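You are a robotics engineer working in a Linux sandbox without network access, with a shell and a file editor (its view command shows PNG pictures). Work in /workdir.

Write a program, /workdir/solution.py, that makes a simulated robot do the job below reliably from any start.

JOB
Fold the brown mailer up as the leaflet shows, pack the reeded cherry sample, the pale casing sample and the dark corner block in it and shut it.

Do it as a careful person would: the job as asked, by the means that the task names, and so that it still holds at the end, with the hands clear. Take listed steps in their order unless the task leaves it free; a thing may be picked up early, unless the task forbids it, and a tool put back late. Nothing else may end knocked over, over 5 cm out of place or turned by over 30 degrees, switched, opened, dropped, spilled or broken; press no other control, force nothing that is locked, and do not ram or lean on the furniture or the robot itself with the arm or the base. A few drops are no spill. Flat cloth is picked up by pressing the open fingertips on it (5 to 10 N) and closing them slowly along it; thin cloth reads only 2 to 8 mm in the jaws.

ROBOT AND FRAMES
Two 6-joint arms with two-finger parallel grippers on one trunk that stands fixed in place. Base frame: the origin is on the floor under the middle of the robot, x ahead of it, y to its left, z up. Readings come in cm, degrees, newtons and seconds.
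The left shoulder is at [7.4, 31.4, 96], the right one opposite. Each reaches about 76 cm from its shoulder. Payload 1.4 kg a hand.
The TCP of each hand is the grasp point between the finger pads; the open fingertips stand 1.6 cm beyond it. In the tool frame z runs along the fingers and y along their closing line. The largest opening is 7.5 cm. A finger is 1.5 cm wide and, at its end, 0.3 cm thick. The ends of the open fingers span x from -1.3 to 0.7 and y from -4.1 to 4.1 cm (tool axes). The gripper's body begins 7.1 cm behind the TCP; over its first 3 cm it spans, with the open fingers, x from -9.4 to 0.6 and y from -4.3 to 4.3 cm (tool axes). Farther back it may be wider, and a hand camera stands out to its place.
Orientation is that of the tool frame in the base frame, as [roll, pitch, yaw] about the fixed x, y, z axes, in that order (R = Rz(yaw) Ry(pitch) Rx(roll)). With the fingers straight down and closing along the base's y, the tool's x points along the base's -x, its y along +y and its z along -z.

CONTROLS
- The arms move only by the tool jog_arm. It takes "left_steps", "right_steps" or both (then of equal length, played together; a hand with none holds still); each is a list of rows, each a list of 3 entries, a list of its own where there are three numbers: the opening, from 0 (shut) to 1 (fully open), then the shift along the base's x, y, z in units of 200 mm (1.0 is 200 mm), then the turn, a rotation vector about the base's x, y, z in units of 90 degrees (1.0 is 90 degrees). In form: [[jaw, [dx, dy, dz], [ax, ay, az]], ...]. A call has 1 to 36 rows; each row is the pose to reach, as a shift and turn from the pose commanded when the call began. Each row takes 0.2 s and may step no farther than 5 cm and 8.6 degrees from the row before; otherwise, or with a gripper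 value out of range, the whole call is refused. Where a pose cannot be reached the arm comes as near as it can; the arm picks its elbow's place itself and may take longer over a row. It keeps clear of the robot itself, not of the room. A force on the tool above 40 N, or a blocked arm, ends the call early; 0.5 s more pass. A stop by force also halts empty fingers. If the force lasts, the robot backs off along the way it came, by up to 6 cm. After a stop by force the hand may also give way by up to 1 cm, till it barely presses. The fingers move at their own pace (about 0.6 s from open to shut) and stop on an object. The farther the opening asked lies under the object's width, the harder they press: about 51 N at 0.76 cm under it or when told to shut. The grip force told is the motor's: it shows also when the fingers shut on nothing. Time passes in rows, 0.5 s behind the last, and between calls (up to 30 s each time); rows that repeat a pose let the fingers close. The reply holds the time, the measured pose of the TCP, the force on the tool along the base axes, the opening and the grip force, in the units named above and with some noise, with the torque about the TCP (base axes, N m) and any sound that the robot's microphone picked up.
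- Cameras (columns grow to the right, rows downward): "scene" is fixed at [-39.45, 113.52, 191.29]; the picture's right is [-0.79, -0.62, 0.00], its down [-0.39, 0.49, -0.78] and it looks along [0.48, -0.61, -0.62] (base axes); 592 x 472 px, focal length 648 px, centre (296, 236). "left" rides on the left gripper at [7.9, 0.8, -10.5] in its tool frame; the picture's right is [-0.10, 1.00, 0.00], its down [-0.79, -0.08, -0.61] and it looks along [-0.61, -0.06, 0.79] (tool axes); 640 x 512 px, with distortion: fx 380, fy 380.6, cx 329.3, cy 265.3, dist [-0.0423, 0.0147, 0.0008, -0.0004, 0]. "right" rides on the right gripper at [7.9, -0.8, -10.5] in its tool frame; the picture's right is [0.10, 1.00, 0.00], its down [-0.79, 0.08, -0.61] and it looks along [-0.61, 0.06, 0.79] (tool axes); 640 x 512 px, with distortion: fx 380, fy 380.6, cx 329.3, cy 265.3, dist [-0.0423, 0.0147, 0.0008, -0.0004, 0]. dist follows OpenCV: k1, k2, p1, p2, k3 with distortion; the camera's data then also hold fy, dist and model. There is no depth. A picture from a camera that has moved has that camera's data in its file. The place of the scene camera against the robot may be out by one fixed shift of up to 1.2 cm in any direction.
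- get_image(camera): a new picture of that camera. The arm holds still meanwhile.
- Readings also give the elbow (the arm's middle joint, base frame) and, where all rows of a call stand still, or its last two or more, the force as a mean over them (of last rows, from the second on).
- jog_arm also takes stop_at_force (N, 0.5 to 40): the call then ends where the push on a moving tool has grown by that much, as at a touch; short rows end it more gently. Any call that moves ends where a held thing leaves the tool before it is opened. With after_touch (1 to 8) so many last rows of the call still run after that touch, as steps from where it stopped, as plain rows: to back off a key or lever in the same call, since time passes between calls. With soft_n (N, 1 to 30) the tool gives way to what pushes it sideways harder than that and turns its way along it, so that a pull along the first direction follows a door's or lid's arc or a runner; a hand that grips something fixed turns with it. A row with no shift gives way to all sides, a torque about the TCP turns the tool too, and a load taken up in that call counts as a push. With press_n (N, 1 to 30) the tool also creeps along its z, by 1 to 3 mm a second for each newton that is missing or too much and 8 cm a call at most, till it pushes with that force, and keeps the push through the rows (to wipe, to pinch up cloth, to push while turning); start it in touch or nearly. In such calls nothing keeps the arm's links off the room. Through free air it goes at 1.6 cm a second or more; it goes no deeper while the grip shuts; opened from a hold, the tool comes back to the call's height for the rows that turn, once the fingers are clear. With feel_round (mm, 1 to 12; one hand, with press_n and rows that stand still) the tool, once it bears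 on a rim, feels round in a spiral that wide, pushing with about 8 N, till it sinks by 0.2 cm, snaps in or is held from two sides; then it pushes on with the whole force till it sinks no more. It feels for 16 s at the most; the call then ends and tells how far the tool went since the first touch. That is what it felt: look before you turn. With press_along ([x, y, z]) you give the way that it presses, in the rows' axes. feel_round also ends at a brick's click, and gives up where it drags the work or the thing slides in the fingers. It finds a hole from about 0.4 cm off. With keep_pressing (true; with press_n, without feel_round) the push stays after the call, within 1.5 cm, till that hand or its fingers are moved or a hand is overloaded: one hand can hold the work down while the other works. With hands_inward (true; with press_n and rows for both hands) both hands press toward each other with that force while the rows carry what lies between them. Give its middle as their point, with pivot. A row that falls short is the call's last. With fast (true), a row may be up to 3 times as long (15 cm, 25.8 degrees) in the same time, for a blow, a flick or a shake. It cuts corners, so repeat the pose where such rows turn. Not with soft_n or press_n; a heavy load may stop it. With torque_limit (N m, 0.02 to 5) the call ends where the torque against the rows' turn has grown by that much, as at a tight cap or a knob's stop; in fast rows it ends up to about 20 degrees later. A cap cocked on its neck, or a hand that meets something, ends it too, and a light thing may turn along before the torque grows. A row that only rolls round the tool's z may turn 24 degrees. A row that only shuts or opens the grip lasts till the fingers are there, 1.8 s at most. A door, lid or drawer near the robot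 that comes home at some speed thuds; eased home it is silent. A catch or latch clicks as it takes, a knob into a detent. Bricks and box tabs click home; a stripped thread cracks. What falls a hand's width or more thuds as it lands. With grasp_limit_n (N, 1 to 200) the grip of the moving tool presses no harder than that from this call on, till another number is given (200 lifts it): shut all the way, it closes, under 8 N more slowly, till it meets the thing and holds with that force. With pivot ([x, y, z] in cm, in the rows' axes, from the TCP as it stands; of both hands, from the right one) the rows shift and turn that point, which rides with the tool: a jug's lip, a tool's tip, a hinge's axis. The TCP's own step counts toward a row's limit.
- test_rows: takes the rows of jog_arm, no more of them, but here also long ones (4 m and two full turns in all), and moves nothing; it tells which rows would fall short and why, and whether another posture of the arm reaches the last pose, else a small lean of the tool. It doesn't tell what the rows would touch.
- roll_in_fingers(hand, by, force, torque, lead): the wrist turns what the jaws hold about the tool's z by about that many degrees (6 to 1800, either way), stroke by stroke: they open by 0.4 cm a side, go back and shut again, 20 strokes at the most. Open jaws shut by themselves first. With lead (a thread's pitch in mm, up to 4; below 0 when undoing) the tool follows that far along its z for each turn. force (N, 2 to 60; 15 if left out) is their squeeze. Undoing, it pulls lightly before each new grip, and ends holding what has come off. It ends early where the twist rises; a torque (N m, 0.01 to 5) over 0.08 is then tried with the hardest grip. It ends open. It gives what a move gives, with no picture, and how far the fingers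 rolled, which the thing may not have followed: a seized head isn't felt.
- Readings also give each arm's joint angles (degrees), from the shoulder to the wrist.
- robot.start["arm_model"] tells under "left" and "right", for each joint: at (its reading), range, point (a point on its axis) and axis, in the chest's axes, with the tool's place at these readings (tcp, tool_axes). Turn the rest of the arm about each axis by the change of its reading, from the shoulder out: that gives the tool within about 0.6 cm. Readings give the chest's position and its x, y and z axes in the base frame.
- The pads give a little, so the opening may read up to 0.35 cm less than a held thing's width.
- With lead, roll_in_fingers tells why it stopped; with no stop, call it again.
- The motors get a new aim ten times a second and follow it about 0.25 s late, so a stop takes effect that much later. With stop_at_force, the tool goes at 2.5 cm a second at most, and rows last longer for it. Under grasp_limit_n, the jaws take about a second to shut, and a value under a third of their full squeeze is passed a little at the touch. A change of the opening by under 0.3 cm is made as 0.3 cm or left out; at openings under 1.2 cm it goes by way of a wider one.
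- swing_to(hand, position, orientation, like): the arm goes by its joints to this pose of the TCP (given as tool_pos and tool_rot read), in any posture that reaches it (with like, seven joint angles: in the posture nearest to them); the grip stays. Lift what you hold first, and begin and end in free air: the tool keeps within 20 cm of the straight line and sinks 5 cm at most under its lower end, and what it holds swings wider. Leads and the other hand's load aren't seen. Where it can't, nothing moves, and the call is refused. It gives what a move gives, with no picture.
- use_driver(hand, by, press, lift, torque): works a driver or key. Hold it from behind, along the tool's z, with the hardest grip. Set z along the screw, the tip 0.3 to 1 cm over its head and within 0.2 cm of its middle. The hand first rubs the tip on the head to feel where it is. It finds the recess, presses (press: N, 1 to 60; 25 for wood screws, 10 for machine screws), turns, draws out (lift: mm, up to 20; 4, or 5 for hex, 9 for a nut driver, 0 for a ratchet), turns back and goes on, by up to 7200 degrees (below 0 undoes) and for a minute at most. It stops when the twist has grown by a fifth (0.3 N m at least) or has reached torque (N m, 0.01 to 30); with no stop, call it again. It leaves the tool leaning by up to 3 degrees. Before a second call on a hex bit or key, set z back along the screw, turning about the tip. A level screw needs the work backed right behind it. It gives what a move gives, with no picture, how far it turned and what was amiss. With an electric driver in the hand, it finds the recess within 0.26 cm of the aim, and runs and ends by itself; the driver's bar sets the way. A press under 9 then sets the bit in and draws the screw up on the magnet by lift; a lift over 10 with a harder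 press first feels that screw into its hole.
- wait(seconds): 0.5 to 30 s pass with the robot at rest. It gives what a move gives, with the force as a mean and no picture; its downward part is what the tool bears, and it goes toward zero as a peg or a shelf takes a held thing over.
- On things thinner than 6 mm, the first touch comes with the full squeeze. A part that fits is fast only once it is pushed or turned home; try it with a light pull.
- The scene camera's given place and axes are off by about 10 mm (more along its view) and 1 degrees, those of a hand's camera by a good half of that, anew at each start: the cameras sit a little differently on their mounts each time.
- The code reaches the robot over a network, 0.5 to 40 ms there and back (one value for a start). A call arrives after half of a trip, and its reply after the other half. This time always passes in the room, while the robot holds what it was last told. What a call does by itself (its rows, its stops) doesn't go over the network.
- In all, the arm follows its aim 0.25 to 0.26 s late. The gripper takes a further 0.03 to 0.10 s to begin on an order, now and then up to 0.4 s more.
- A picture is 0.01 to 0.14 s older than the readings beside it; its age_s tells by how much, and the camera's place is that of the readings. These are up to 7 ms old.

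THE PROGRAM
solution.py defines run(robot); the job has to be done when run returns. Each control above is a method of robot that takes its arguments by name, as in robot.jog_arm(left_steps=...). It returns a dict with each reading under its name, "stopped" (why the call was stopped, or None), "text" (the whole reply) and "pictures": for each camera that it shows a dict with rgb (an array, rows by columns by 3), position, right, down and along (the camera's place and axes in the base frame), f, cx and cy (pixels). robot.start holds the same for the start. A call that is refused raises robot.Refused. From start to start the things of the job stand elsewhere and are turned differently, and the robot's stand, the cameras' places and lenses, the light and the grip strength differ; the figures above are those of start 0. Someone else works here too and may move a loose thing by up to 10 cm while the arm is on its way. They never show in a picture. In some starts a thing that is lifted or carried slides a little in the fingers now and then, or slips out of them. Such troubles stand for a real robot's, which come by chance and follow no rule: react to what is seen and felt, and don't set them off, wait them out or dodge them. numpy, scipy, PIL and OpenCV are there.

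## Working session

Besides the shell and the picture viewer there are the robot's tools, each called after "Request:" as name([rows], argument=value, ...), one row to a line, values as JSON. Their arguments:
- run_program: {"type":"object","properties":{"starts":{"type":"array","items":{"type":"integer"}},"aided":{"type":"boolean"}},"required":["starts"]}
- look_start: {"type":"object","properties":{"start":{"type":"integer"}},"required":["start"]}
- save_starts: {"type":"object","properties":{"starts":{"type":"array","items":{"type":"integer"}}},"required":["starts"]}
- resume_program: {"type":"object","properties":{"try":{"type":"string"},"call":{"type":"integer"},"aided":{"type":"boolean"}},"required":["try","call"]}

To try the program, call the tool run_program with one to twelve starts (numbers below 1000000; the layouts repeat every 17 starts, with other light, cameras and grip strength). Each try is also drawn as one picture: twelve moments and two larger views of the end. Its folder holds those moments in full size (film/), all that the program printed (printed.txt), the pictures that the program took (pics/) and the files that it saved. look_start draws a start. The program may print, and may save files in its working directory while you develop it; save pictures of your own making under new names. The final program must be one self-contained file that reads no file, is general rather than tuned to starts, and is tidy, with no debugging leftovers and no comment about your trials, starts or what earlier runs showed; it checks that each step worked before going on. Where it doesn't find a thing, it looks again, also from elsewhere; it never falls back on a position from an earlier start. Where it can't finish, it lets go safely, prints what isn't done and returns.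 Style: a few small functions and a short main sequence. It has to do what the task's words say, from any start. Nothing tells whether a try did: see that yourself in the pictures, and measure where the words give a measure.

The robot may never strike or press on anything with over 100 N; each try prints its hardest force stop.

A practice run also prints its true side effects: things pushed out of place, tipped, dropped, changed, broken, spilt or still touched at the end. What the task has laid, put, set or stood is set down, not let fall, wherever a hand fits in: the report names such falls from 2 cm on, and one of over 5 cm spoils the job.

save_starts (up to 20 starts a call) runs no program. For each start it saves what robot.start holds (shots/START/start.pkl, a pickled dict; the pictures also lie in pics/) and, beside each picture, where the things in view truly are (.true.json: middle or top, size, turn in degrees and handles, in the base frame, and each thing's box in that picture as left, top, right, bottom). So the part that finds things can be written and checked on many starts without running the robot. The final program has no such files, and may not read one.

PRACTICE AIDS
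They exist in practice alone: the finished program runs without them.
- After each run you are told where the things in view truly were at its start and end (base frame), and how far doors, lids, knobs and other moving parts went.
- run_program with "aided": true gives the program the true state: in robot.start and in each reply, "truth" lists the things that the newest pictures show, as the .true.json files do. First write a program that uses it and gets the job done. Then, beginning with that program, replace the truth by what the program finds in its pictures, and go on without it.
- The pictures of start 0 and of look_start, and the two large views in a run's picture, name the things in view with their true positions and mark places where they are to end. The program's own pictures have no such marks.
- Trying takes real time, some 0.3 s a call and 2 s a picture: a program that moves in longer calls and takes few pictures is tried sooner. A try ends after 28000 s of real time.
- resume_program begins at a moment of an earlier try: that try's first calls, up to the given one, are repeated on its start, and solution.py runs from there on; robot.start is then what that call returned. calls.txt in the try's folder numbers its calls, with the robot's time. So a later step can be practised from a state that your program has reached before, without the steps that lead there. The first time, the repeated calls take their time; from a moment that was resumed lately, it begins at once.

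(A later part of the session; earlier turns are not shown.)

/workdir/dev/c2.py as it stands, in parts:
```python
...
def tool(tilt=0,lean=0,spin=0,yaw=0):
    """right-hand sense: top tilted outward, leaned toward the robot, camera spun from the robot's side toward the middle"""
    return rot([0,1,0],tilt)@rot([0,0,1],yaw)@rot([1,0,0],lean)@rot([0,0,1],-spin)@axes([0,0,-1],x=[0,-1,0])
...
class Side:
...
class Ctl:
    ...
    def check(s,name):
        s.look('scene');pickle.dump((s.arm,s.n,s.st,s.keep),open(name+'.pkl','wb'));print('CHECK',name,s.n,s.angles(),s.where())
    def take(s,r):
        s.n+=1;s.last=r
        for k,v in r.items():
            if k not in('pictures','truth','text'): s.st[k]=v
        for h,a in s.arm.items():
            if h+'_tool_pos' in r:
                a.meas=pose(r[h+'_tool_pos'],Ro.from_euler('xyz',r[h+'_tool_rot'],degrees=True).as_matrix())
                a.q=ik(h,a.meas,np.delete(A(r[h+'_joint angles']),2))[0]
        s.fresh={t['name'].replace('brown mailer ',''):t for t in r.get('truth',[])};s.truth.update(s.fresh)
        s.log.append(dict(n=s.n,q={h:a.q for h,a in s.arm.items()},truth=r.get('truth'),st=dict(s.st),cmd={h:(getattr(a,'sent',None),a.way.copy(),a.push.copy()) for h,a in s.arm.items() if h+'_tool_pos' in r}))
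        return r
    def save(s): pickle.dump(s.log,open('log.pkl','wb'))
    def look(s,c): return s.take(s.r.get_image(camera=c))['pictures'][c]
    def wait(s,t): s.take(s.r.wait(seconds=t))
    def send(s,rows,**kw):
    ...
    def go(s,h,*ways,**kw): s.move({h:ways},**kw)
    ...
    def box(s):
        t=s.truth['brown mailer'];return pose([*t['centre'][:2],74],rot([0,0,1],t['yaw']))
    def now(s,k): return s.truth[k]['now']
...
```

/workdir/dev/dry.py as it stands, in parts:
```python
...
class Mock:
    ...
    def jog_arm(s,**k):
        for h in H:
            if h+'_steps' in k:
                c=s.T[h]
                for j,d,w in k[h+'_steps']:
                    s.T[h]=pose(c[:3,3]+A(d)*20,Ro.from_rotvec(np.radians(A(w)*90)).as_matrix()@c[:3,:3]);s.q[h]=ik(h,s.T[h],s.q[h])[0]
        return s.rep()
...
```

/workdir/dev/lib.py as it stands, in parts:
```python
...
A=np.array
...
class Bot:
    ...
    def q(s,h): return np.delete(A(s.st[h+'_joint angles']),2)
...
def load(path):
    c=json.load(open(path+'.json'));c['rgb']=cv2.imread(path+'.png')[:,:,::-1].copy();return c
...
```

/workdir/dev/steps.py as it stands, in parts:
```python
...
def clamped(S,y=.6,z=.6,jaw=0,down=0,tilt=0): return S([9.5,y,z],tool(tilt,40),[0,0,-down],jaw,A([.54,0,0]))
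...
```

View /workdir/tmp/m.png

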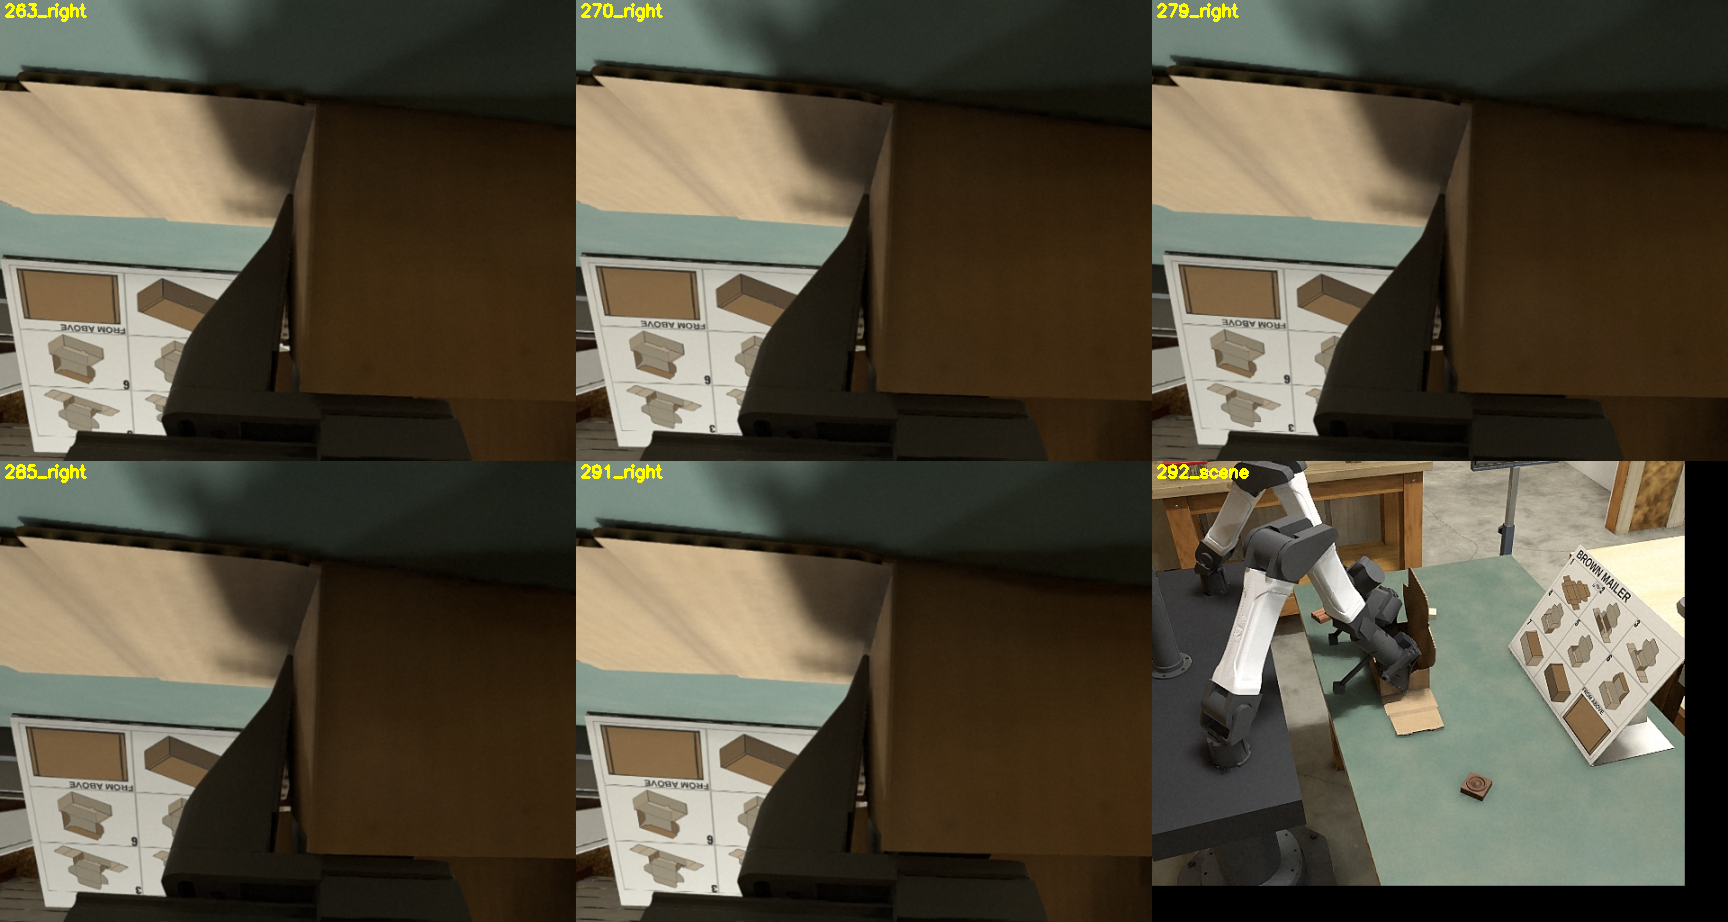

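```bash
cd /workdir; cat dev/vis.py; python - <<'E'
import pickle,glob
keys=set()
for f in sorted(glob.glob('runs/*/log.pkl')):
    try: L=pickle.load(open(f,'rb'))
    except Exception as e: continue
    for l in L:
        for k,v in l.get('st',{}).items():
            if not k.startswith(('left_','right_','chest')) and k!='t': keys.add((k,str(v)[:80]) if 'sound' in k or 'hear' in k or 'micro' in k else (k,''))
print(keys)
L=pickle.load(open('runs/051_start16/log.pkl','rb'))
for l in L:
    t={x['name'].replace('brown mailer ',''):x for x in l['truth'] or []}
    if 'left inner wall' in t: print(l['n'],[t[k]['now'] for k in('left outer wall','left wall top','left inner wall') if k in t],t['left inner wall']['handles'],t['left inner wall']['pivot'],l['st']['left_opening'])
E
```

```text
from lib import *
from scipy.optimize import least_squares
from scipy.ndimage import map_coordinates
HALF=[(0,-10.9),(.55,-11.05),(.92,-11.45),(1.05,-11.95),(9.5,-11.95),(9.5,-11.75),(12.3,-11.6),(14.75,-10.1),(14.75,-6.4),(14.35,-5.98),(14.35,-5.78),(16.13,-5.78),(16.13,-5.35),(23,-5.05),(23,-4),(23.25,-3.9),(23.25,-2),(23,-1.9),(23,1.9),(23.25,2),(23.25,3.9),(23,4),(23,5.05),(16.13,5.35),(16.13,5.78),(14.35,5.78),(14.35,5.98),(14.75,6.4),(14.75,10.1),(12.3,11.6),(9.5,11.75),(9.5,12.4),(11,13.1),(12.1,14),(13,15.1),(14.15,17),(14.15,20.4),(8.7,22.15),(8.7,22.93),(8.2,22.93),(8.2,26.5),(7.93,27.5),(7.2,28.23),(6.2,28.5),(0,28.5)]
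SLOT=[(8.9,1.75),(8.9,4.15),(9.4,4.15),(9.4,1.75),(8.9,1.75)]
def samples(step=.5):
    P=[];N=[];S=[];k=0
    for poly in (HALF,SLOT,[(x,-y) for x,y in SLOT[::-1]]):
        for a,b in zip(A(poly[:-1],float),A(poly[1:],float)):
            l=np.linalg.norm(b-a);k+=1
            if l<.55: continue
            d=(b-a)/l;n=max(1,int(l/step))
            for t in (np.arange(n)+.5)/n:
                p=a+d*l*t
                for s in (1,-1): P.append([s*p[0],p[1],.3]);N.append([s*d[1],-d[0],0]);S.append(k)
    return A(P),A(N),A(S)
def cardness(rgb):
    f=rgb.astype(np.float32);g=cv2.GaussianBlur(f,(0,0),2)[::4,::4].reshape(-1,3)
    g=g[g.sum(1)>150];ch=np.log(g[:,0]+1)-np.log(g[:,1]+1);tab=np.median(g[ch<np.percentile(ch,8)],0)
    f=f/tab;return f[...,0]-.5*(f[...,1]+f[...,2]),f.mean(2)
def dT(x): return pose(x[:3],Ro.from_rotvec(np.radians(x[3:6])).as_matrix())
def edges(c,card,lum,T,P,N,r):
    u=project(c,P,T);n=project(c,P+.05*N,T)-u
    t=project(c,P+.05*np.cross([0,0,1],N),T)-u;m=np.stack([t[:,1],-t[:,0]],1);m/=np.linalg.norm(m,axis=1)[:,None];m*=np.sign((m*n).sum(1))[:,None]
    s=np.arange(-r-2,r+2.1,.5);q=u[:,None]+m[:,None]*s[None,:,None]
    v=map_coordinates(card,[q[...,1],q[...,0]],order=1,cval=np.nan);l=map_coordinates(lum,[q[...,1],q[...,0]],order=1,cval=np.nan)
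    g=np.nan_to_num(v[:,:-4]-v[:,4:]);sc=s[2:-2]
    far=np.minimum(np.arange(g.shape[1])+12,len(s)-1);g=g*(np.nan_to_num(l[:,far])>.4)
    k=np.argmax(g*np.exp(-.5*(sc/r)**2),1);k=np.clip(k,1,g.shape[1]-2);i=np.arange(len(P))
    a,b,d=g[i,k-1],g[i,k],g[i,k+1];off=sc[k]+.5*np.clip(.5*(a-d)/np.minimum(a-2*b+d,-1e-6),-1,1)
    ok=(b>.12)&(app(inv(T),P)[:,2]>3)
    return u+m*off[:,None],m,ok
def fit(c,T,P,N,rs=(40,30,20,12,8,5,3,3)):
    card,lum=cardness(c['rgb']);card=cv2.GaussianBlur(card,(0,0),.8)
    for r in rs:
        e,m,ok=edges(c,card,lum,T,P,N,r)
        f=lambda x:np.r_[((project(c,P[ok],T@dT(x))-e[ok])*m[ok]).sum(1),x*(r/8 if r>10 else .02)]
        res=least_squares(f,np.zeros(6),loss='cauchy',f_scale=max(.7,r/6));T=T@dT(res.x)
    return T,e,m,ok,f(res.x)[:-6]
def apex(rgb,u,v,r=24):
    """top of a dark finger near (u,v)"""
    u,v=int(u),int(v);g=rgb[v-r:v+r+14,u-r-10:u+r+10].astype(np.float32).mean(2)
    lo=np.percentile(g[-8:],25);hi=np.percentile(g[:12],30)
    if hi<lo*1.5+8: return None
    dark=(g<(lo+hi)/2).astype(np.uint8);dark=cv2.morphologyEx(dark,cv2.MORPH_OPEN,np.ones((3,3),np.uint8))
    n,lab=cv2.connectedComponents(dark);k=np.bincount(lab[-1],minlength=n)[1:]
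    if not len(k) or k.max()==0: return None
    m=lab==k.argmax()+1;top=np.nonzero(m.any(1))[0][0]
    if top<4 or top>len(g)-12: return None
    x=int(np.nonzero(m[top+2])[0].mean())
    if x<10 or x>g.shape[1]-11: return None
    w=g[top-3:top+8,x-10:x+11];bg=np.median(w[0]);fg=np.median(w[7:,9:12]);d=np.clip((bg-w)/(bg-fg),0,1);d[d<.12]=0
    if d[0].sum()>1.5 or d[7].sum()>17: return None
    return A([u-r-10+x-10+(d[3:7].sum(0)@np.arange(21))/d[3:7].sum(),v-r+top-3+6.5-d[:7,8:13].mean(1).sum()])
{('stopped', ''), ('stopped in row 2 (left hand)', ''), ('stopped in row 1 (left hand)', ''), ('right hand out of reach, approached as far as the arm can', ''), ("right joints allow a turn about the tool's z of", ''), ('arm_model', ''), ('stopped in row 3 (right hand)', ''), ('stopped in row 4 (right hand)', ''), ('stops so far', ''), ('taken', ''), ('left hand out of reach, approached as far as the arm can', ''), ("left joints allow a turn about the tool's z of", '')}
218 [90.4, 57.1, 121.1] [[43.3, 9.3, 75.4]] [43.3, 9.4, 80.8] 1.02
219 [90.4, 57.1, 121.1] [[43.3, 9.3, 75.4]] [43.3, 9.4, 80.8] 1.02
220 [90.4, 46.1, 124.8] [[44.3, 8.7, 76.0]] [44.2, 9.5, 81.3] 1.63
221 [90.4, 45.7, 125.0] [[44.3, 8.7, 76.0]] [44.2, 9.5, 81.4] 1.63
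222 [90.4, 45.4, 125.0] [[44.3, 8.7, 76.1]] [44.2, 9.5, 81.4] 1.63
223 [90.4, 45.4, 125.0] [[44.3, 8.7, 76.1]] [44.2, 9.5, 81.4] 1.63
224 [90.4, 45.4, 125.0] [[44.3, 8.7, 76.1]] [44.2, 9.5, 81.4] 1.63
225 [90.5, 50.7, 124.2] [[44.3, 9.1, 76.0]] [44.2, 9.4, 81.4] 1.22
226 [90.5, 50.8, 124.1] [[44.3, 9.1, 76.0]] [44.2, 9.4, 81.4] 1.22
227 [90.4, 51.1, 124.0] [[44.3, 9.1, 76.0]] [44.2, 9.4, 81.4] 1.22
228 [90.4, 53.8, 122.4] [[44.6, 8.9, 75.5]] [44.5, 9.2, 81.0] 1.16
229 [90.4, 53.8, 122.4] [[44.6, 8.9, 75.5]] [44.5, 9.2, 81.0] 1.16
230 [90.4, 53.9, 122.3] [[44.6, 8.9, 75.5]] [44.5, 9.2, 81.0] 1.16
231 [90.4, 55.7, 121.1] [[44.6, 8.9, 75.5]] [44.5, 9.2, 80.9] 1.16
232 [90.4, 55.8, 121.1] [[44.6, 8.9, 75.5]] [44.5, 9.2, 80.9] 1.16
233 [90.4, 55.8, 121.1] [[44.6, 8.9, 75.5]] [44.5, 9.2, 80.9] 1.16
234 [90.3, 59.0, 118.6] [[44.6, 8.9, 75.5]] [44.5, 9.2, 80.9] 1.12
235 [90.3, 59.3, 118.3] [[44.6, 8.9, 75.4]] [44.5, 9.2, 80.9] 1.12
236 [90.3, 59.8, 117.8] [[44.6, 8.9, 75.4]] [44.5, 9.2, 80.9] 1.12
237 [89.9, 69.4, 108.9] [[44.6, 9.0, 75.3]] [44.5, 9.2, 80.8] 1.12
238 [89.9, 69.4, 108.9] [[44.6, 9.0, 75.3]] [44.5, 9.2, 80.8] 1.12
239 [89.9, 69.4, 108.9] [[44.6, 9.0, 75.3]] [44.5, 9.2, 80.8] 1.12
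240 [89.9, 69.4, 108.9] [[44.6, 9.0, 75.3]] [44.6, 9.2, 80.7] 1.16
241 [89.9, 69.4, 108.9] [[44.6, 9.0, 75.3]] [44.6, 9.2, 80.7] 1.16
242 [89.9, 69.4, 108.9] [[44.6, 9.0, 75.3]] [44.6, 9.2, 80.7] 1.16
243 [89.9, 69.5, 109.0] [[44.6, 9.0, 75.3]] [44.5, 9.2, 80.7] 1.12
244 [89.9, 69.5, 109.0] [[44.6, 9.0, 75.3]] [44.5, 9.2, 80.7] 1.12
245 [89.9, 69.5, 109.0] [[44.6, 9.0, 75.3]] [44.5, 9.2, 80.7] 1.12
246 [90.3, 70.5, 109.6] [[44.5, 9.2, 75.3]] [44.5, 9.2, 80.7] 0.85
247 [90.3, 70.5, 109.6] [[44.5, 9.2, 75.3]] [44.5, 9.2, 80.7] 0.85
248 [90.3, 70.5, 109.6] [[44.5, 9.2, 75.3]] [44.5, 9.2, 80.7] 0.85
249 [90.3, 70.5, 109.6] [[44.5, 9.2, 75.3]] [44.5, 9.2, 80.7] 0.85
250 [88.8, 54.4, 106.0] [[44.0, 7.7, 76.0]] [44.0, 9.6, 81.1] 2.96
251 [88.7, 53.9, 105.9] [[43.9, 7.7, 76.0]] [43.9, 9.6, 81.1] 2.96
252 [88.7, 53.9, 105.9] [[43.9, 7.7, 76.0]] [43.9, 9.6, 81.1] 2.96
253 [88.7, 53.9, 105.9] [[43.9, 7.7, 76.0]] [43.9, 9.6, 81.1] 2.96
```

```bash
cd /workdir; python - <<'E'
import re
s=open('dev/c2.py').read()
s=s.replace("""        s.n+=1;s.last=r
""","""        s.n+=1;s.last=r
        for line in r.get('text','').split('\\n'):
            if re.search('click|thud|crack|heard|sound|snap',line): print('  SOUND',s.n,line[:120])
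""")
open('dev/c2.py','w').write(s)
E
cat > solution.py <<'E'
import sys; sys.path.insert(0,'/workdir/dev')
from steps import *
def run(robot):
    b=Ctl(robot,resume='048_start16/roll');h='left'
    b.look('right');S=Side(h,b.box());a=b.arm[h]
    def see(t): b.see(S,f"{t} {b.st[h+'_opening']}",(OTHER[h],))
    P=lambda z,gap,f=0,lean=52,fx=0:S([9.48,-3,z],tool(0,lean),[fx,0,-f],gap/7.5,A([.6,0,-8.7]))
    try:
        a.bias*=0
        b.go(h,S([9.45,.5,2],tool(0,30),jaw=1.7/7.5),P(8,1.7),tol=.2);see('lean')
        b.go(h,P(7,1.7),P(6.6,1.7,6),P(6.6,1.7,14),step=.3);see('press')
        b.go(h,*[P(6.6,0,14)]*8,grasp_limit_n=6);see('light')
        for f in(22,30):
            b.go(h,P(6.6,0,f),step=.3);see(f)
        b.wait(5);see('wait');b.check('locked')
        for fx in(3,-3,3,0): b.go(h,P(6.6,0,28,fx=fx),P(6.6,0,28,fx=fx));see(f'fx{fx}')
        b.go(h,P(6.6,0,0),P(6.6,3),P(8,3));b.wait(2);see('open')
    except Trouble as e: print('TROUBLE',e)
    b.save()
E
```

```text
(no output)
```

Request:
resume_program(try="048_start16", call=218, aided=true)

```text
start 16: the program ran to its end; ended at 348 s after 12 calls; force stops 0; side effects: sample box right front ear is still touched; sample box right back ear is still touched; sample box left side is still touched; sample box left inner is still touched; sample box left roll is still touched; picture: runs/052_start16/film.png
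truly, at the start (base frame, cm): brown mailer middle [41.6, -4.5, 74.1], turned -86.0 degrees; reeded cherry sample middle [33.2, 26.8, 74.9], turned 104.0 degrees; brown mailer inside top [42.0, -4.5, 74.3], turned -86.0 degrees; pale casing sample middle [57.8, 17.8, 74.9], turned -105.0 degrees; dark corner block middle [48.6, -40.5, 74.9], turned -137.0 degrees; brown mailer right front ear middle [33.8, -17.1, 74.1], turned to -0.0 degrees (shut 90.0, open 0.0); brown mailer right outer wall middle [42.5, -17.5, 74.1], turned to -0.0 degrees (shut 90.0, open 0.0); brown mailer right wall top middle [42.8, -20.9, 74.1], turned to 0.0 degrees (shut 90.0, open 0.0); brown mailer right inner wall middle [43.1, -24.4, 74.1], turned to 0.0 degrees (shut 90.0, open 0.0); brown mailer front wall middle [32.8, -5.2, 74.1], turned to 0.0 degrees (shut 90.0, open 0.0); brown mailer right back ear middle [51.1, -15.8, 74.1], turned to 0.0 degrees (shut 90.0, open 0.0); brown mailer left front ear middle [32.0, 6.8, 74.1], turned to -0.0 degrees (shut 90.0, open 0.0); brown mailer left inner wall middle [40.1, 15.4, 74.1], turned to 0.0 degrees (shut 90.0, open 0.0); brown mailer left wall top middle [40.3, 11.9, 74.1], turned to 0.0 degrees (shut 90.0, open 0.0); brown mailer left outer wall middle [40.6, 8.5, 74.1], turned to -0.0 degrees (shut 90.0, open 0.0); brown mailer back wall middle [50.4, -3.8, 74.1], turned to -0.0 degrees (shut 90.0, open 0.0)
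truly, at the end (base frame, cm): brown mailer middle [43.8, 0.1, 74.2], turned -92.0 degrees; reeded cherry sample middle [32.8, 28.1, 74.9], turned 114.0 degrees; pale casing sample middle [57.6, 20.7, 74.9], turned -109.0 degrees; dark corner block middle [48.6, -40.5, 74.9], turned -137.0 degrees; brown mailer left inner wall middle [44.1, 9.3, 77.6], turned to 111.0 degrees (shut 90.0, open 0.0); brown mailer left outer wall middle [44.1, 10.0, 77.4], turned to 90.0 degrees (shut 90.0, open 0.0); brown mailer right front ear middle [40.3, -9.2, 77.2], turned to 89.9 degrees (shut 90.0, open 0.0); brown mailer left wall top middle [44.1, 9.6, 80.6], turned to 69.0 degrees (shut 90.0, open 0.0); brown mailer right back ear middle [46.5, -9.4, 77.2], turned to 90.4 degrees (shut 90.0, open 0.0); brown mailer right outer wall middle [43.3, -12.9, 74.3], turned to 0.7 degrees (shut 90.0, open 0.0); brown mailer left front ear middle [41.0, 9.7, 77.2], turned to 89.6 degrees (shut 90.0, open 0.0); brown mailer right wall top middle [43.2, -16.4, 74.3], turned to 1.0 degrees (shut 90.0, open 0.0); brown mailer left lid wing middle [49.7, 11.0, 86.0], turned to -1.4 degrees (shut 90.0, open 0.0); brown mailer back wall middle [49.4, -0.1, 77.4], turned to 91.2 degrees (shut 90.0, open 0.0); brown mailer right inner wall middle [43.1, -19.8, 74.5], turned to 0.8 degrees (shut 90.0, open 0.0); brown mailer front wall middle [38.1, 0.3, 77.3], turned to 90.0 degrees (shut 90.0, open 0.0)
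truly, parts that move: brown mailer right front ear turns from 90 (shut) to 0 (open) degrees: -0 at the start, -0 to 90 on the way, 89.9 at the end; brown mailer right outer wall turns from 90 (shut) to 0 (open) degrees: -0 at the start, -0 to 0.7 on the way, 0.7 at the end; brown mailer right wall top turns from 90 (shut) to 0 (open) degrees: 0 at the start, 0 to 1.1 on the way, 1 at the end; brown mailer right inner wall turns from 90 (shut) to 0 (open) degrees: 0 at the start, 0 to 0.8 on the way, 0.8 at the end; brown mailer front wall turns from 90 (shut) to 0 (open) degrees: 0 at the start, 0 to 90.2 on the way, 90 at the end; brown mailer right back ear turns from 90 (shut) to 0 (open) degrees: 0 at the start, 0 to 90.5 on the way, 90.4 at the end; brown mailer left front ear turns from 90 (shut) to 0 (open) degrees: -0 at the start, -0 to 90 on the way, 89.6 at the end; brown mailer left inner wall turns from 90 (shut) to 0 (open) degrees: 0 at the start, 0 to 125.2 on the way, 111 at the end
#223 lean 1.73 l [ 9.4 -3.1  8. ] e [-0.1 -0.1 -0.1] F [ 0 -1 -2] bw=91 fw=90 lfe=90 liw=125 low=90 lwt=43 rbe=90 rfe=90 box[43.9, 0.3, 74.4] y-92 t1
#225 press 1.7 l [ 9.1 -3.1  6.7] e [-0.4 -0.1  0.1] F [-1 -2 17] bw=91 fw=90 lfe=90 liw=112 low=90 lwt=58 rbe=90 rfe=90 box[43.8, 0.1, 74.2] y-92 t1
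#227 light 0.92 l [ 9.4 -3.1  6.6] e [-0.2 -0.1  0. ] F [-1 -2 16] bw=91 fw=90 lfe=90 liw=112 low=90 lwt=68 rbe=90 rfe=90 box[43.8, 0.1, 74.2] y-92 t0
#229 22 0.92 l [ 9.3 -3.2  6.5] e [-0.2 -0.3 -0.2] F [-1  0 14] bw=91 fw=90 lfe=90 liw=112 low=90 lwt=68 rbe=90 rfe=90 box[43.8, 0.1, 74.2] y-92 t0
TROUBLE call 230: stopped in row 3 (left hand): the arm was blocked; the commanded pose is now the measured one
```

```bash
cd /workdir; cat runs/049_start16/solution.py runs/049_start16/printed.txt; cat runs/044_start16/printed.txt | cut -c1-200
```

```text
import sys; sys.path.insert(0,'/workdir/dev')
from steps import *
def run(robot):
    b=Ctl(robot,resume='033_start16/o1')
    try:
        box=b.box();S,O=Side('right',box),Side('left',box);pivot=A([-5.65,-4,.15]);h=S.h;b.keep['box']=box
        b.go(h,S([18,0,14],tool(7,0,90),jaw=.9));hold(b,O,8.5,0,55,14);b.look(h)
        under(b,S,11.95,-2,17.6,'base')
        b.go(h,*[S(pivot+17.6*U(a)+[0,4-a/6,0],tool(54,a-10),jaw=.7,point=pad(.7)+[0,0,-2.4]) for a in(18,26,34)])
        b.go(h,*[S(pivot+10.3*U(33),tool(56,24),jaw=j,point=pad(j)) for j in(.7,.5,.4,.3,.2,.1,.04,0,0,0)],step=1);b.show(S,'pinch')
        b.go(O.h,O([8.5,0,.3],tool(55)),O([12,0,3.5],tool(55)),O([32,0,10],tool(30)),O([42,0,25],tool(10)))
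        W=lambda base,y,down=0,jaw=0,r=10.3:S(pivot+(r-4.5)*U(base)+[box[1,3]+5.65-y,2,0],tool(90-base,24),[0,0,-down],jaw,[0,0,4.93])
        b.go(h,W(33,-28),*[W(t,-28,3) for t in range(40,126,5)]);b.check('pre')
        for t,f in((135,6),(142,10),(148,14),(152,18),(156,22),(160,26)):
            b.go(h,W(t,-28,f),turn=3);b.wait(2);b.see(S,f'{t} {f}',('scene',))
        b.wait(6)
        b.go(h,W(140,-28,10),*[W(t,-28,2) for t in range(130,89,-10)],W(90,-20),W(90,4),tol=.2);b.show(S,'back')
        b.go(h,W(90,4,jaw=.3),W(90,4,jaw=.7),W(90,4,jaw=.7,r=22),S([22,-4,26],tool(10,10),jaw=.7));b.look('scene');b.show(S,'free')
        b.keep['flat']=pose([box[0,3],4-5.65,74],box[:3,:3]);b.check('ell')
    except Trouble as e: print('TROUBLE',e)
    b.save()
under 1
#36 pinch r [ 3.2 -4.2  5.4] e [ 0.2 -0.2 -0.3] F [ 1 -1  2] bw=30 fw=4 box[41.6, -8.5, 77.0] y-1 t30
CHECK pre 39 bw=124 box[41.7, -24.4, 78.8] y0 t125
#42 135 6 r [13.2 -1.7  4.2] e [-0.8  0.2  0. ] F [ 2 -3  8] bw=136 fw=-2 box[41.7, -23.7, 78.1] y0 t136
#45 142 10 r [12.5 -1.8  4. ] e [-1.   0.2  0.4] F [ 1 -1 14] bw=138 fw=-2 low=-2 l=5 box[41.7, -23.2, 78.2] y-1 t143
#48 148 14 r [11.8 -1.8  3.7] e [-1.3  0.2  0.6] F [-2 -1 20] bw=139 fw=-4 lbe=-3 low=-2 l=12 box[41.7, -22.7, 78.2] y0 t151
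#51 152 18 r [11.2 -1.8  3.3] e [-1.7  0.2  0.6] F [-4  0 24] bw=140 fw=-8 lbe=-4 low=-2 l=17 box[41.7, -22.2, 78.3] y0 t158
#54 156 22 r [10.4 -2.7 -1.9] e [-2.3 -0.5 -3.8] F [-2  3 14] bw=144 fw=-60 lbe=-19 l=62 box[40.9, -21.6, 77.2] y-3 t154
#57 160 26 r [10.5 -2.7 -1.9] e [-2.1 -0.5 -3.4] F [ 0  2 22] bw=144 fw=-58 lbe=-20 l=62 box[40.9, -21.6, 77.2] y-3 t154
#63 back r [-13.5  -2.1   5.9] e [ 0.3 -0.1 -0.1] F [ 3 -2  4] bw=117 fw=-28 low=-4 l=32 box[41.6, 1.1, 79.5] y-1 t117
#65 free r [22.  -3.3 25.7] e [-0.   0.7 -0.3] F [-2 -4 -2] fw=-28 l=31 box[41.9, 2.7, 82.2] y0 t122
CHECK ell 66 fw=-28 l=31 box[41.9, 2.7, 82.2] y0 t122
#108 held l [8.1 4.3 2.1] e [ 1.2  0.9 -0.3] F [5 0 1] bw=92 fw=91 lbe=115 llw=6 rbe=89 rfe=89 box[43.3, -0.6, 74.2] y-90 t0
#114 held l [ 6.9 -3.8  2.4] e [-0.  -0.4  0. ] F [ 2  2 -1] bw=92 fw=91 lbe=67 lfe=155 rbe=89 rfe=89 box[43.1, -0.7, 74.1] y-89 t0
#118 ears l [14.   0.7  8.8] e [ 0.  -0.2 -0.2] F [-2  1 -3] bw=92 fw=91 lbe=67 lfe=92 rbe=89 rfe=89 box[43.1, -0.7, 74.1] y-89 t0
CHECK ears 119 fw=91 lbe=67 lfe=92 rbe=89 rfe=89 box[43.1, -0.7, 74.1] y-89 t0
#124 raised 0.0  l [27.   0.6  1.2] e [-0.   0.1 -0. ] F [-1 -1  3] bw=92 fw=91 rbe=89 rfe=89 row=6 box[43.5, -0.1, 75.9] y-89 t8
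#128 50 0.0  l [17.   0.4  7.6] e [ 0.6 -0.1 -0.4] F [ 3  3 -2] lbe=67 lfe=92 liw=11 lwt=72 rbe=89 rfe=89 row=2 box[43.1, -0.1, 74.4] y-89 t2
#131 90 5.54  l [11.7  1.6  4. ] e [ 1.7  1.1 -0.2] F [ 9 -2  3] lbe=67 lfe=92 liw=8 lwt=126 rbe=91 rfe=90 box[43.5, -0.8, 74.1] y-91 t0
CHECK up 132 lbe=67 lfe=92 liw=8 lwt=126 rbe=91 rfe=90 box[43.5, -0.8, 74.1] y-91 t0
#135 25 5.0  l [11.1  1.7  4.1] e [1.4 1.2 0.3] F [ 4 -2  3] lbe=73 lfe=92 liw=8 lwt=130 rbe=91 rfe=91 box[43.6, -0.9, 74.1] y-92 t0
#138 10 4.59  l [9.9 0.9 2.9] e [0.2 0.4 0. ] F [ 2 -1  2] fw=91 lbe=89 lfe=92 liw=7 lwt=148 rbe=91 rfe=91 box[43.6, -0.9, 74.1] y-92 t0
#141 0 3.47  l [9.6 0.6 1.7] e [-0.1  0.1 -0.1] F [ 3 -1  4] fw=91 lbe=103 lfe=102 liw=8 lwt=158 rbe=91 rfe=91 box[43.6, -0.9, 74.1] y-92 t0
#144 2.5 2.48  l [9.8 0.4 1.7] e [ 0.1 -0.1 -0.1] F [-3  2  2] fw=91 lbe=104 lfe=103 liw=10 lwt=157 rbe=91 rfe=91 box[43.6, -0.9, 74.1] y-92 t0
#147 1.5 1.67  l [8.5 0.4 1.9] e [-0.9 -0.1  0.1] F [-6  2  4] fw=91 lbe=102 lfe=101 liw=11 low=-2 lwt=156 rbe=91 rfe=91 box[43.6, -0.8, 74.2] y-92 t1
#150 shut 0.2  l [9.  0.3 2.1] e [-0.4 -0.2  0.3] F [-2  1  1] fw=90 lbe=92 lfe=92 liw=55 low=-3 lwt=115 rbe=90 rfe=90 box[43.5, -0.5, 74.3] y-91 t1
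CHECK roll 151 fw=90 lbe=92 lfe=92 liw=56 low=-3 lwt=115 rbe=90 rfe=90 box[43.5, -0.5, 74.3] y-91 t1
#156 open l [8.3 0.5 2.2] e [-1.1 -0.   0.4] F [-1 -2  3] bw=92 fw=90 lbe=88 lfe=92 liw=37 lwt=116 rbe=90 rfe=89 box[43.5, -0.2, 74.2] y-91 t0
```

```bash
cd /workdir; cat > solution.py <<'E'
import sys; sys.path.insert(0,'/workdir/dev')
from steps import *
def run(robot):
    b=Ctl(robot,resume='048_start16/roll');h='left'
    b.look('right');S=Side(h,b.box());a=b.arm[h]
    def see(t): b.see(S,f"{t} {b.st[h+'_opening']}",(OTHER[h],));print('   ',b.now('left wall top'),b.now('left inner wall'),b.st[h+'_moment'])
    P=lambda z,gap,f=0,lean=50,fx=0:S([9.48,-2.5,z],tool(0,lean),[fx,0,-f],gap/7.5,A([.6,0,-8.7]))
    try:
        a.bias*=0
        b.go(h,S([9.45,.5,2],tool(0,30),jaw=1.7/7.5),P(8,1.7),tol=.2)
        b.go(h,P(7,1.7),P(6.6,1.7,6),step=.3)
        b.go(h,*[P(6.6,0,6)]*8,grasp_limit_n=6);see('light')
        for f in(15,22,30,30):
            r=b.take(robot.jog_arm(left_steps=[[0,[0,0,0],[0,0,0]]]*20,press_n=f,press_along=[0,0,-1],keep_pressing=True));print(r['stopped']);see(f)
        print(r['text'][:1500])
        b.check('locked')
    except Trouble as e: print('TROUBLE',e)
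    b.save()
E
```

```text
(no output)
```

Request:
resume_program(try="048_start16", call=218, aided=true)

```text
start 16: the program ran to its end; ended at 362 s after 16 calls; force stops 0; side effects: sample box right front ear is still touched; sample box right back ear is still touched; sample box left side is still touched; sample box left inner is still touched; sample box left roll is still touched; picture: runs/053_start16/film.png
truly, at the start (base frame, cm): brown mailer middle [41.6, -4.5, 74.1], turned -86.0 degrees; reeded cherry sample middle [33.2, 26.8, 74.9], turned 104.0 degrees; brown mailer inside top [42.0, -4.5, 74.3], turned -86.0 degrees; pale casing sample middle [57.8, 17.8, 74.9], turned -105.0 degrees; dark corner block middle [48.6, -40.5, 74.9], turned -137.0 degrees; brown mailer right front ear middle [33.8, -17.1, 74.1], turned to -0.0 degrees (shut 90.0, open 0.0); brown mailer right outer wall middle [42.5, -17.5, 74.1], turned to -0.0 degrees (shut 90.0, open 0.0); brown mailer right wall top middle [42.8, -20.9, 74.1], turned to 0.0 degrees (shut 90.0, open 0.0); brown mailer right inner wall middle [43.1, -24.4, 74.1], turned to 0.0 degrees (shut 90.0, open 0.0); brown mailer front wall middle [32.8, -5.2, 74.1], turned to 0.0 degrees (shut 90.0, open 0.0); brown mailer right back ear middle [51.1, -15.8, 74.1], turned to 0.0 degrees (shut 90.0, open 0.0); brown mailer left front ear middle [32.0, 6.8, 74.1], turned to -0.0 degrees (shut 90.0, open 0.0); brown mailer left inner wall middle [40.1, 15.4, 74.1], turned to 0.0 degrees (shut 90.0, open 0.0); brown mailer left wall top middle [40.3, 11.9, 74.1], turned to 0.0 degrees (shut 90.0, open 0.0); brown mailer left outer wall middle [40.6, 8.5, 74.1], turned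 to -0.0 degrees (shut 90.0, open 0.0); brown mailer back wall middle [50.4, -3.8, 74.1], turned to -0.0 degrees (shut 90.0, open 0.0)
truly, at the end (base frame, cm): brown mailer middle [44.3, -0.4, 74.2], turned -94.0 degrees; reeded cherry sample middle [32.8, 28.1, 74.9], turned 114.0 degrees; pale casing sample middle [57.6, 20.7, 74.9], turned -109.0 degrees; dark corner block middle [48.6, -40.5, 74.9], turned -137.0 degrees; brown mailer right front ear middle [40.5, -9.6, 77.2], turned to 90.5 degrees (shut 90.0, open 0.0); brown mailer left inner wall middle [45.0, 8.7, 77.3], turned to 89.8 degrees (shut 90.0, open 0.0); brown mailer left outer wall middle [45.1, 9.4, 77.3], turned to 90.4 degrees (shut 90.0, open 0.0); brown mailer right back ear middle [46.7, -10.1, 77.2], turned to 91.3 degrees (shut 90.0, open 0.0); brown mailer right outer wall middle [43.3, -13.4, 74.2], turned to 0.7 degrees (shut 90.0, open 0.0); brown mailer left wall top middle [45.1, 9.0, 80.4], turned to 90.7 degrees (shut 90.0, open 0.0); brown mailer left front ear middle [41.9, 9.3, 77.2], turned to 90.0 degrees (shut 90.0, open 0.0); brown mailer right wall top middle [43.1, -16.9, 74.3], turned to 1.0 degrees (shut 90.0, open 0.0); brown mailer left lid wing middle [50.7, 10.2, 86.0], turned to -1.4 degrees (shut 90.0, open 0.0); brown mailer back wall middle [49.9, -0.9, 77.3], turned to 91.2 degrees (shut 90.0, open 0.0); brown mailer right inner wall middle [42.8, -20.3, 74.5], turned to 0.7 degrees (shut 90.0, open 0.0); brown mailer front wall middle [38.7, 0.0, 77.3], turned to 90.0 degrees (shut 90.0, open 0.0)
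truly, parts that move: brown mailer right front ear turns from 90 (shut) to 0 (open) degrees: -0 at the start, -0 to 90.5 on the way, 90.5 at the end; brown mailer right outer wall turns from 90 (shut) to 0 (open) degrees: -0 at the start, -0 to 0.7 on the way, 0.7 at the end; brown mailer right wall top turns from 90 (shut) to 0 (open) degrees: 0 at the start, 0 to 1.1 on the way, 1 at the end; brown mailer right inner wall turns from 90 (shut) to 0 (open) degrees: 0 at the start, 0 to 0.8 on the way, 0.7 at the end; brown mailer front wall turns from 90 (shut) to 0 (open) degrees: 0 at the start, 0 to 90.2 on the way, 90 at the end; brown mailer right back ear turns from 90 (shut) to 0 (open) degrees: 0 at the start, 0 to 91.3 on the way, 91.3 at the end; brown mailer left front ear turns from 90 (shut) to 0 (open) degrees: -0 at the start, -0 to 90 on the way, 90 at the end; brown mailer left inner wall turns from 90 (shut) to 0 (open) degrees: 0 at the start, 0 to 125.3 on the way, 89.8 at the end
#225 light 0.88 l [ 9.3 -2.4  6.9] e [-0.2  0.2  0.4] F [-1 -3 12] bw=91 fw=90 lfe=90 liw=120 low=90 lwt=60 rbe=91 rfe=90 box[43.8, 0.0, 74.2] y-92 t0
    59.6 120.0 [0.3, 0.69, 0.08]
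None
#227 15 0.88 l [ 9.3 -2.4  6.8] e [-0.2  0.2  0.3] F [ 0 -4 17] bw=91 fw=90 lfe=90 liw=118 low=90 lwt=62 rbe=91 rfe=90 box[43.8, 0.0, 74.2] y-92 t0
    61.5 118.2 [0.3, 1.37, -0.01]
None
#229 22 0.92 l [ 9.3 -2.3  6.6] e [-0.2  0.3  0.2] F [  2 -10  23] bw=91 fw=90 lfe=90 liw=110 low=90 lwt=70 rbe=91 rfe=90 box[43.8, 0.0, 74.2] y-92 t0
    69.7 110.3 [0.34, 1.52, -0.1]
  SOUND 230 heard: click, click
None
#231 30 0.99 l [ 8.8 -1.6  6.2] e [-0.8  1.2  0.1] F [  6 -13  31] bw=91 fw=90 lfe=90 liw=90 low=90 lwt=91 rbe=91 rfe=90 box[44.3, -0.4, 74.2] y-94 t0
    90.7 89.8 [0.28, 2.1, -0.6]
None
#233 30 0.99 l [ 8.7 -1.5  6.2] e [-0.8  1.4  0.1] F [  5 -12  32] bw=91 fw=90 lfe=90 liw=90 low=90 lwt=91 rbe=91 rfe=90 box[44.3, -0.4, 74.2] y-94 t0
    90.7 89.8 [0.31, 2.14, -0.52]
t: 361.8
left_tool_pos: [46.94, 7.54, 78.88]
left_tool_rot: [-175.7, 59.3, -178.5]
left_force: [-12.4, 4.5, 31.7]
left_mean force: [-13.19, 5.01, 31.03]
left_still pressing with: 30
left_moment: [0.31, 2.14, -0.52]
left_opening: 0.99
left_grip_force: 9.5
left_joint angles: [36.7, 36.1, 0.0, 128.1, -38.9, 118.1, 21.0]
left_elbow: [20.09, 19.49, 117.3]
right_tool_pos: [42.56, -8.41, 77.29]
right_tool_rot: [174.1, 43.1, 173.1]
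right_force: [1.8, 1.6, -0.1]
right_mean force: [2.18, 0.18, 0.04]
right_moment: [-0.12, 0.35, -0.22]
right_opening: 0.24
right_grip_force: 57.7
right_joint angles: [36.4, 31.3, 0.0, 126.2, -15.3, 113.0, 32.9]
right_elbow: [18.61, -20.71, 118.59]
left joints allow a turn about the tool's z of: [140.0, -90.0]
chest position: [-0.06, -0.01, 95.99]
chest axes: [[1.0, 0.0, 0.0006], [0.0, 1.0, 0.0], [-0.0006, 0.0, 1.0]]
CHECK locked 234 bw=91 fw=90 lfe=90 liw=90 low=90 lwt=91 rbe=91 rfe=90 box[44.3, -0.4, 74.2] y-94 t0
```

```bash
cd /workdir
python - <<'E'
s=open('/workdir/dev/c2.py').read()
s=s.replace("""    def wait(s,t):""","""    def sync(s,h):
        a=s.arm[h];a.sent=a.meas;a.goal=a.q.copy();a.bias*=0;a.push=np.zeros(3)
    def press(s,h,f,n=15,along=(0,0,-1),**kw):
        r=s.take(s.r.jog_arm(**{h+'_steps':[[s.arm[h].jaw,[0,0,0],[0,0,0]]]*n},press_n=f,press_along=list(along),**kw));s.sync(h);return r
    def wait(s,t):""")
open('/workdir/dev/c2.py','w').write(s)
E
cat > solution.py <<'E'
import sys; sys.path.insert(0,'/workdir/dev')
from steps import *
def run(robot):
    b=Ctl(robot,resume='053_start16/locked');h='left'
    b.look('right');S=Side(h,b.box());a=b.arm[h];O=Side('right',b.box())
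    def see(t): b.see(S,f"{t} {b.st[h+'_opening']}")
    try:
        b.sync(h)
        b.go(h,S([9.45,3,2.5],tool(0,50),jaw=0));see('up')
        b.go(h,S([9.45,3,2.5],tool(0,50),jaw=.5),S([9.45,0,11],tool(0,35),jaw=.5),S([6,-3,14],tool(20,25),jaw=.5));b.wait(3);see('open')
        b.check('one')
        b.go('right',clamped(O,.6,.8,.5),clamped(O,.6,9,.5),O([14,-3,14],tool(20,25),jaw=.5));b.wait(5);see('free');b.check('free')
    except Trouble as e: print('TROUBLE',e)
    b.save()
E
```

```text
(no output)
```

Request:
resume_program(try="053_start16", call=234, aided=true)

```text
start 16: the program ran to its end; ended at 378 s after 17 calls; force stops 0; side effects: none; picture: runs/054_start16/film.png
truly, at the start (base frame, cm): brown mailer middle [41.6, -4.5, 74.1], turned -86.0 degrees; reeded cherry sample middle [33.2, 26.8, 74.9], turned 104.0 degrees; brown mailer inside top [42.0, -4.5, 74.3], turned -86.0 degrees; pale casing sample middle [57.8, 17.8, 74.9], turned -105.0 degrees; dark corner block middle [48.6, -40.5, 74.9], turned -137.0 degrees; brown mailer right front ear middle [33.8, -17.1, 74.1], turned to -0.0 degrees (shut 90.0, open 0.0); brown mailer right outer wall middle [42.5, -17.5, 74.1], turned to -0.0 degrees (shut 90.0, open 0.0); brown mailer right wall top middle [42.8, -20.9, 74.1], turned to 0.0 degrees (shut 90.0, open 0.0); brown mailer right inner wall middle [43.1, -24.4, 74.1], turned to 0.0 degrees (shut 90.0, open 0.0); brown mailer front wall middle [32.8, -5.2, 74.1], turned to 0.0 degrees (shut 90.0, open 0.0); brown mailer right back ear middle [51.1, -15.8, 74.1], turned to 0.0 degrees (shut 90.0, open 0.0); brown mailer left front ear middle [32.0, 6.8, 74.1], turned to -0.0 degrees (shut 90.0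, open 0.0); brown mailer left inner wall middle [40.1, 15.4, 74.1], turned to 0.0 degrees (shut 90.0, open 0.0); brown mailer left wall top middle [40.3, 11.9, 74.1], turned to 0.0 degrees (shut 90.0, open 0.0); brown mailer left outer wall middle [40.6, 8.5, 74.1], turned to -0.0 degrees (shut 90.0, open 0.0); brown mailer back wall middle [50.4, -3.8, 74.1], turned to -0.0 degrees (shut 90.0, open 0.0)
truly, at the end (base frame, cm): brown mailer middle [44.0, 0.7, 74.1], turned -83.0 degrees; reeded cherry sample middle [32.8, 28.1, 74.9], turned 114.0 degrees; brown mailer inside top [44.4, 0.7, 74.3], turned -83.0 degrees; pale casing sample middle [57.6, 20.7, 74.9], turned -109.0 degrees; dark corner block middle [48.6, -40.5, 74.9], turned -137.0 degrees; brown mailer left wall top middle [42.8, 10.1, 80.5], turned to 85.4 degrees (shut 90.0, open 0.0); brown mailer left front ear middle [39.7, 9.7, 77.2], turned to 89.5 degrees (shut 90.0, open 0.0); brown mailer left inner wall middle [42.9, 9.7, 77.4], turned to 93.9 degrees (shut 90.0, open 0.0); brown mailer left outer wall middle [42.8, 10.4, 77.3], turned to 89.6 degrees (shut 90.0, open 0.0); brown mailer right lid wing middle [50.9, -9.6, 86.0], turned to 0.9 degrees (shut 90.0, open 0.0); brown mailer front wall middle [38.4, 0.0, 77.3], turned to 89.9 degrees (shut 90.0, open 0.0); brown mailer left lid wing middle [48.2, 12.3, 86.0], turned to -1.4 degrees (shut 90.0, open 0.0); brown mailer tuck flap middle [49.6, 1.3, 94.2], turned to 0.7 degrees (shut 90.0, open 0.0); brown mailer lid middle [49.5, 1.3, 85.9], turned to -1.2 degrees (shut 90.0, open 0.0); brown mailer back wall middle [49.6, 1.3, 77.3], turned to 90.8 degrees (shut 90.0, open 0.0); brown mailer right front ear middle [42.0, -10.0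, 77.2], turned to 71.1 degrees (shut 90.0, open 0.0)
truly, parts that move: brown mailer right front ear turns from 90 (shut) to 0 (open) degrees: -0 at the start, -0 to 90.5 on the way, 71.1 at the end; brown mailer right outer wall turns from 90 (shut) to 0 (open) degrees: -0 at the start, -0 to 1.2 on the way, 1.1 at the end; brown mailer right wall top turns from 90 (shut) to 0 (open) degrees: 0 at the start, 0 to 1.1 on the way, 1 at the end; brown mailer right inner wall turns from 90 (shut) to 0 (open) degrees: 0 at the start, 0 to 0.8 on the way, 0.7 at the end; brown mailer front wall turns from 90 (shut) to 0 (open) degrees: 0 at the start, 0 to 90.2 on the way, 89.9 at the end; brown mailer right back ear turns from 90 (shut) to 0 (open) degrees: 0 at the start, 0 to 91.4 on the way, 88.5 at the end; brown mailer left front ear turns from 90 (shut) to 0 (open) degrees: -0 at the start, -0 to 90 on the way, 89.5 at the end; brown mailer left inner wall turns from 90 (shut) to 0 (open) degrees: 0 at the start, 0 to 125.3 on the way, 93.9 at the end
#239 up 0.99 l [9.4 4.2 1.7] e [-0.   1.2 -0.8] F [-3  0  9] bw=91 fw=90 lfe=90 liw=90 low=90 lwt=91 rbe=91 rfe=90 box[44.3, -0.4, 74.2] y-94 t0
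#244 open 3.77 l [ 8.8 -7.   7.7] e [ 2.8 -4.  -6.3] F [-1  1 -1] bw=91 fw=90 lfe=90 liw=94 low=90 lwt=85 rbe=88 rfe=89 box[43.0, 0.8, 74.4] y-88 t1
CHECK one 245 bw=91 fw=90 lfe=90 liw=94 low=90 lwt=85 rbe=88 rfe=89 box[43.0, 0.8, 74.4] y-88 t1
#250 free 3.77 l [ 8.8 -7.   7.7] e [ 2.8 -4.  -6.3] F [-1  1  0] bw=91 fw=90 lfe=90 liw=94 low=90 lwt=85 rfe=71 box[44.0, 0.7, 74.1] y-83 t0
CHECK free 251 bw=91 fw=90 lfe=90 liw=94 low=90 lwt=85 rfe=71 box[44.0, 0.7, 74.1] y-83 t0
```

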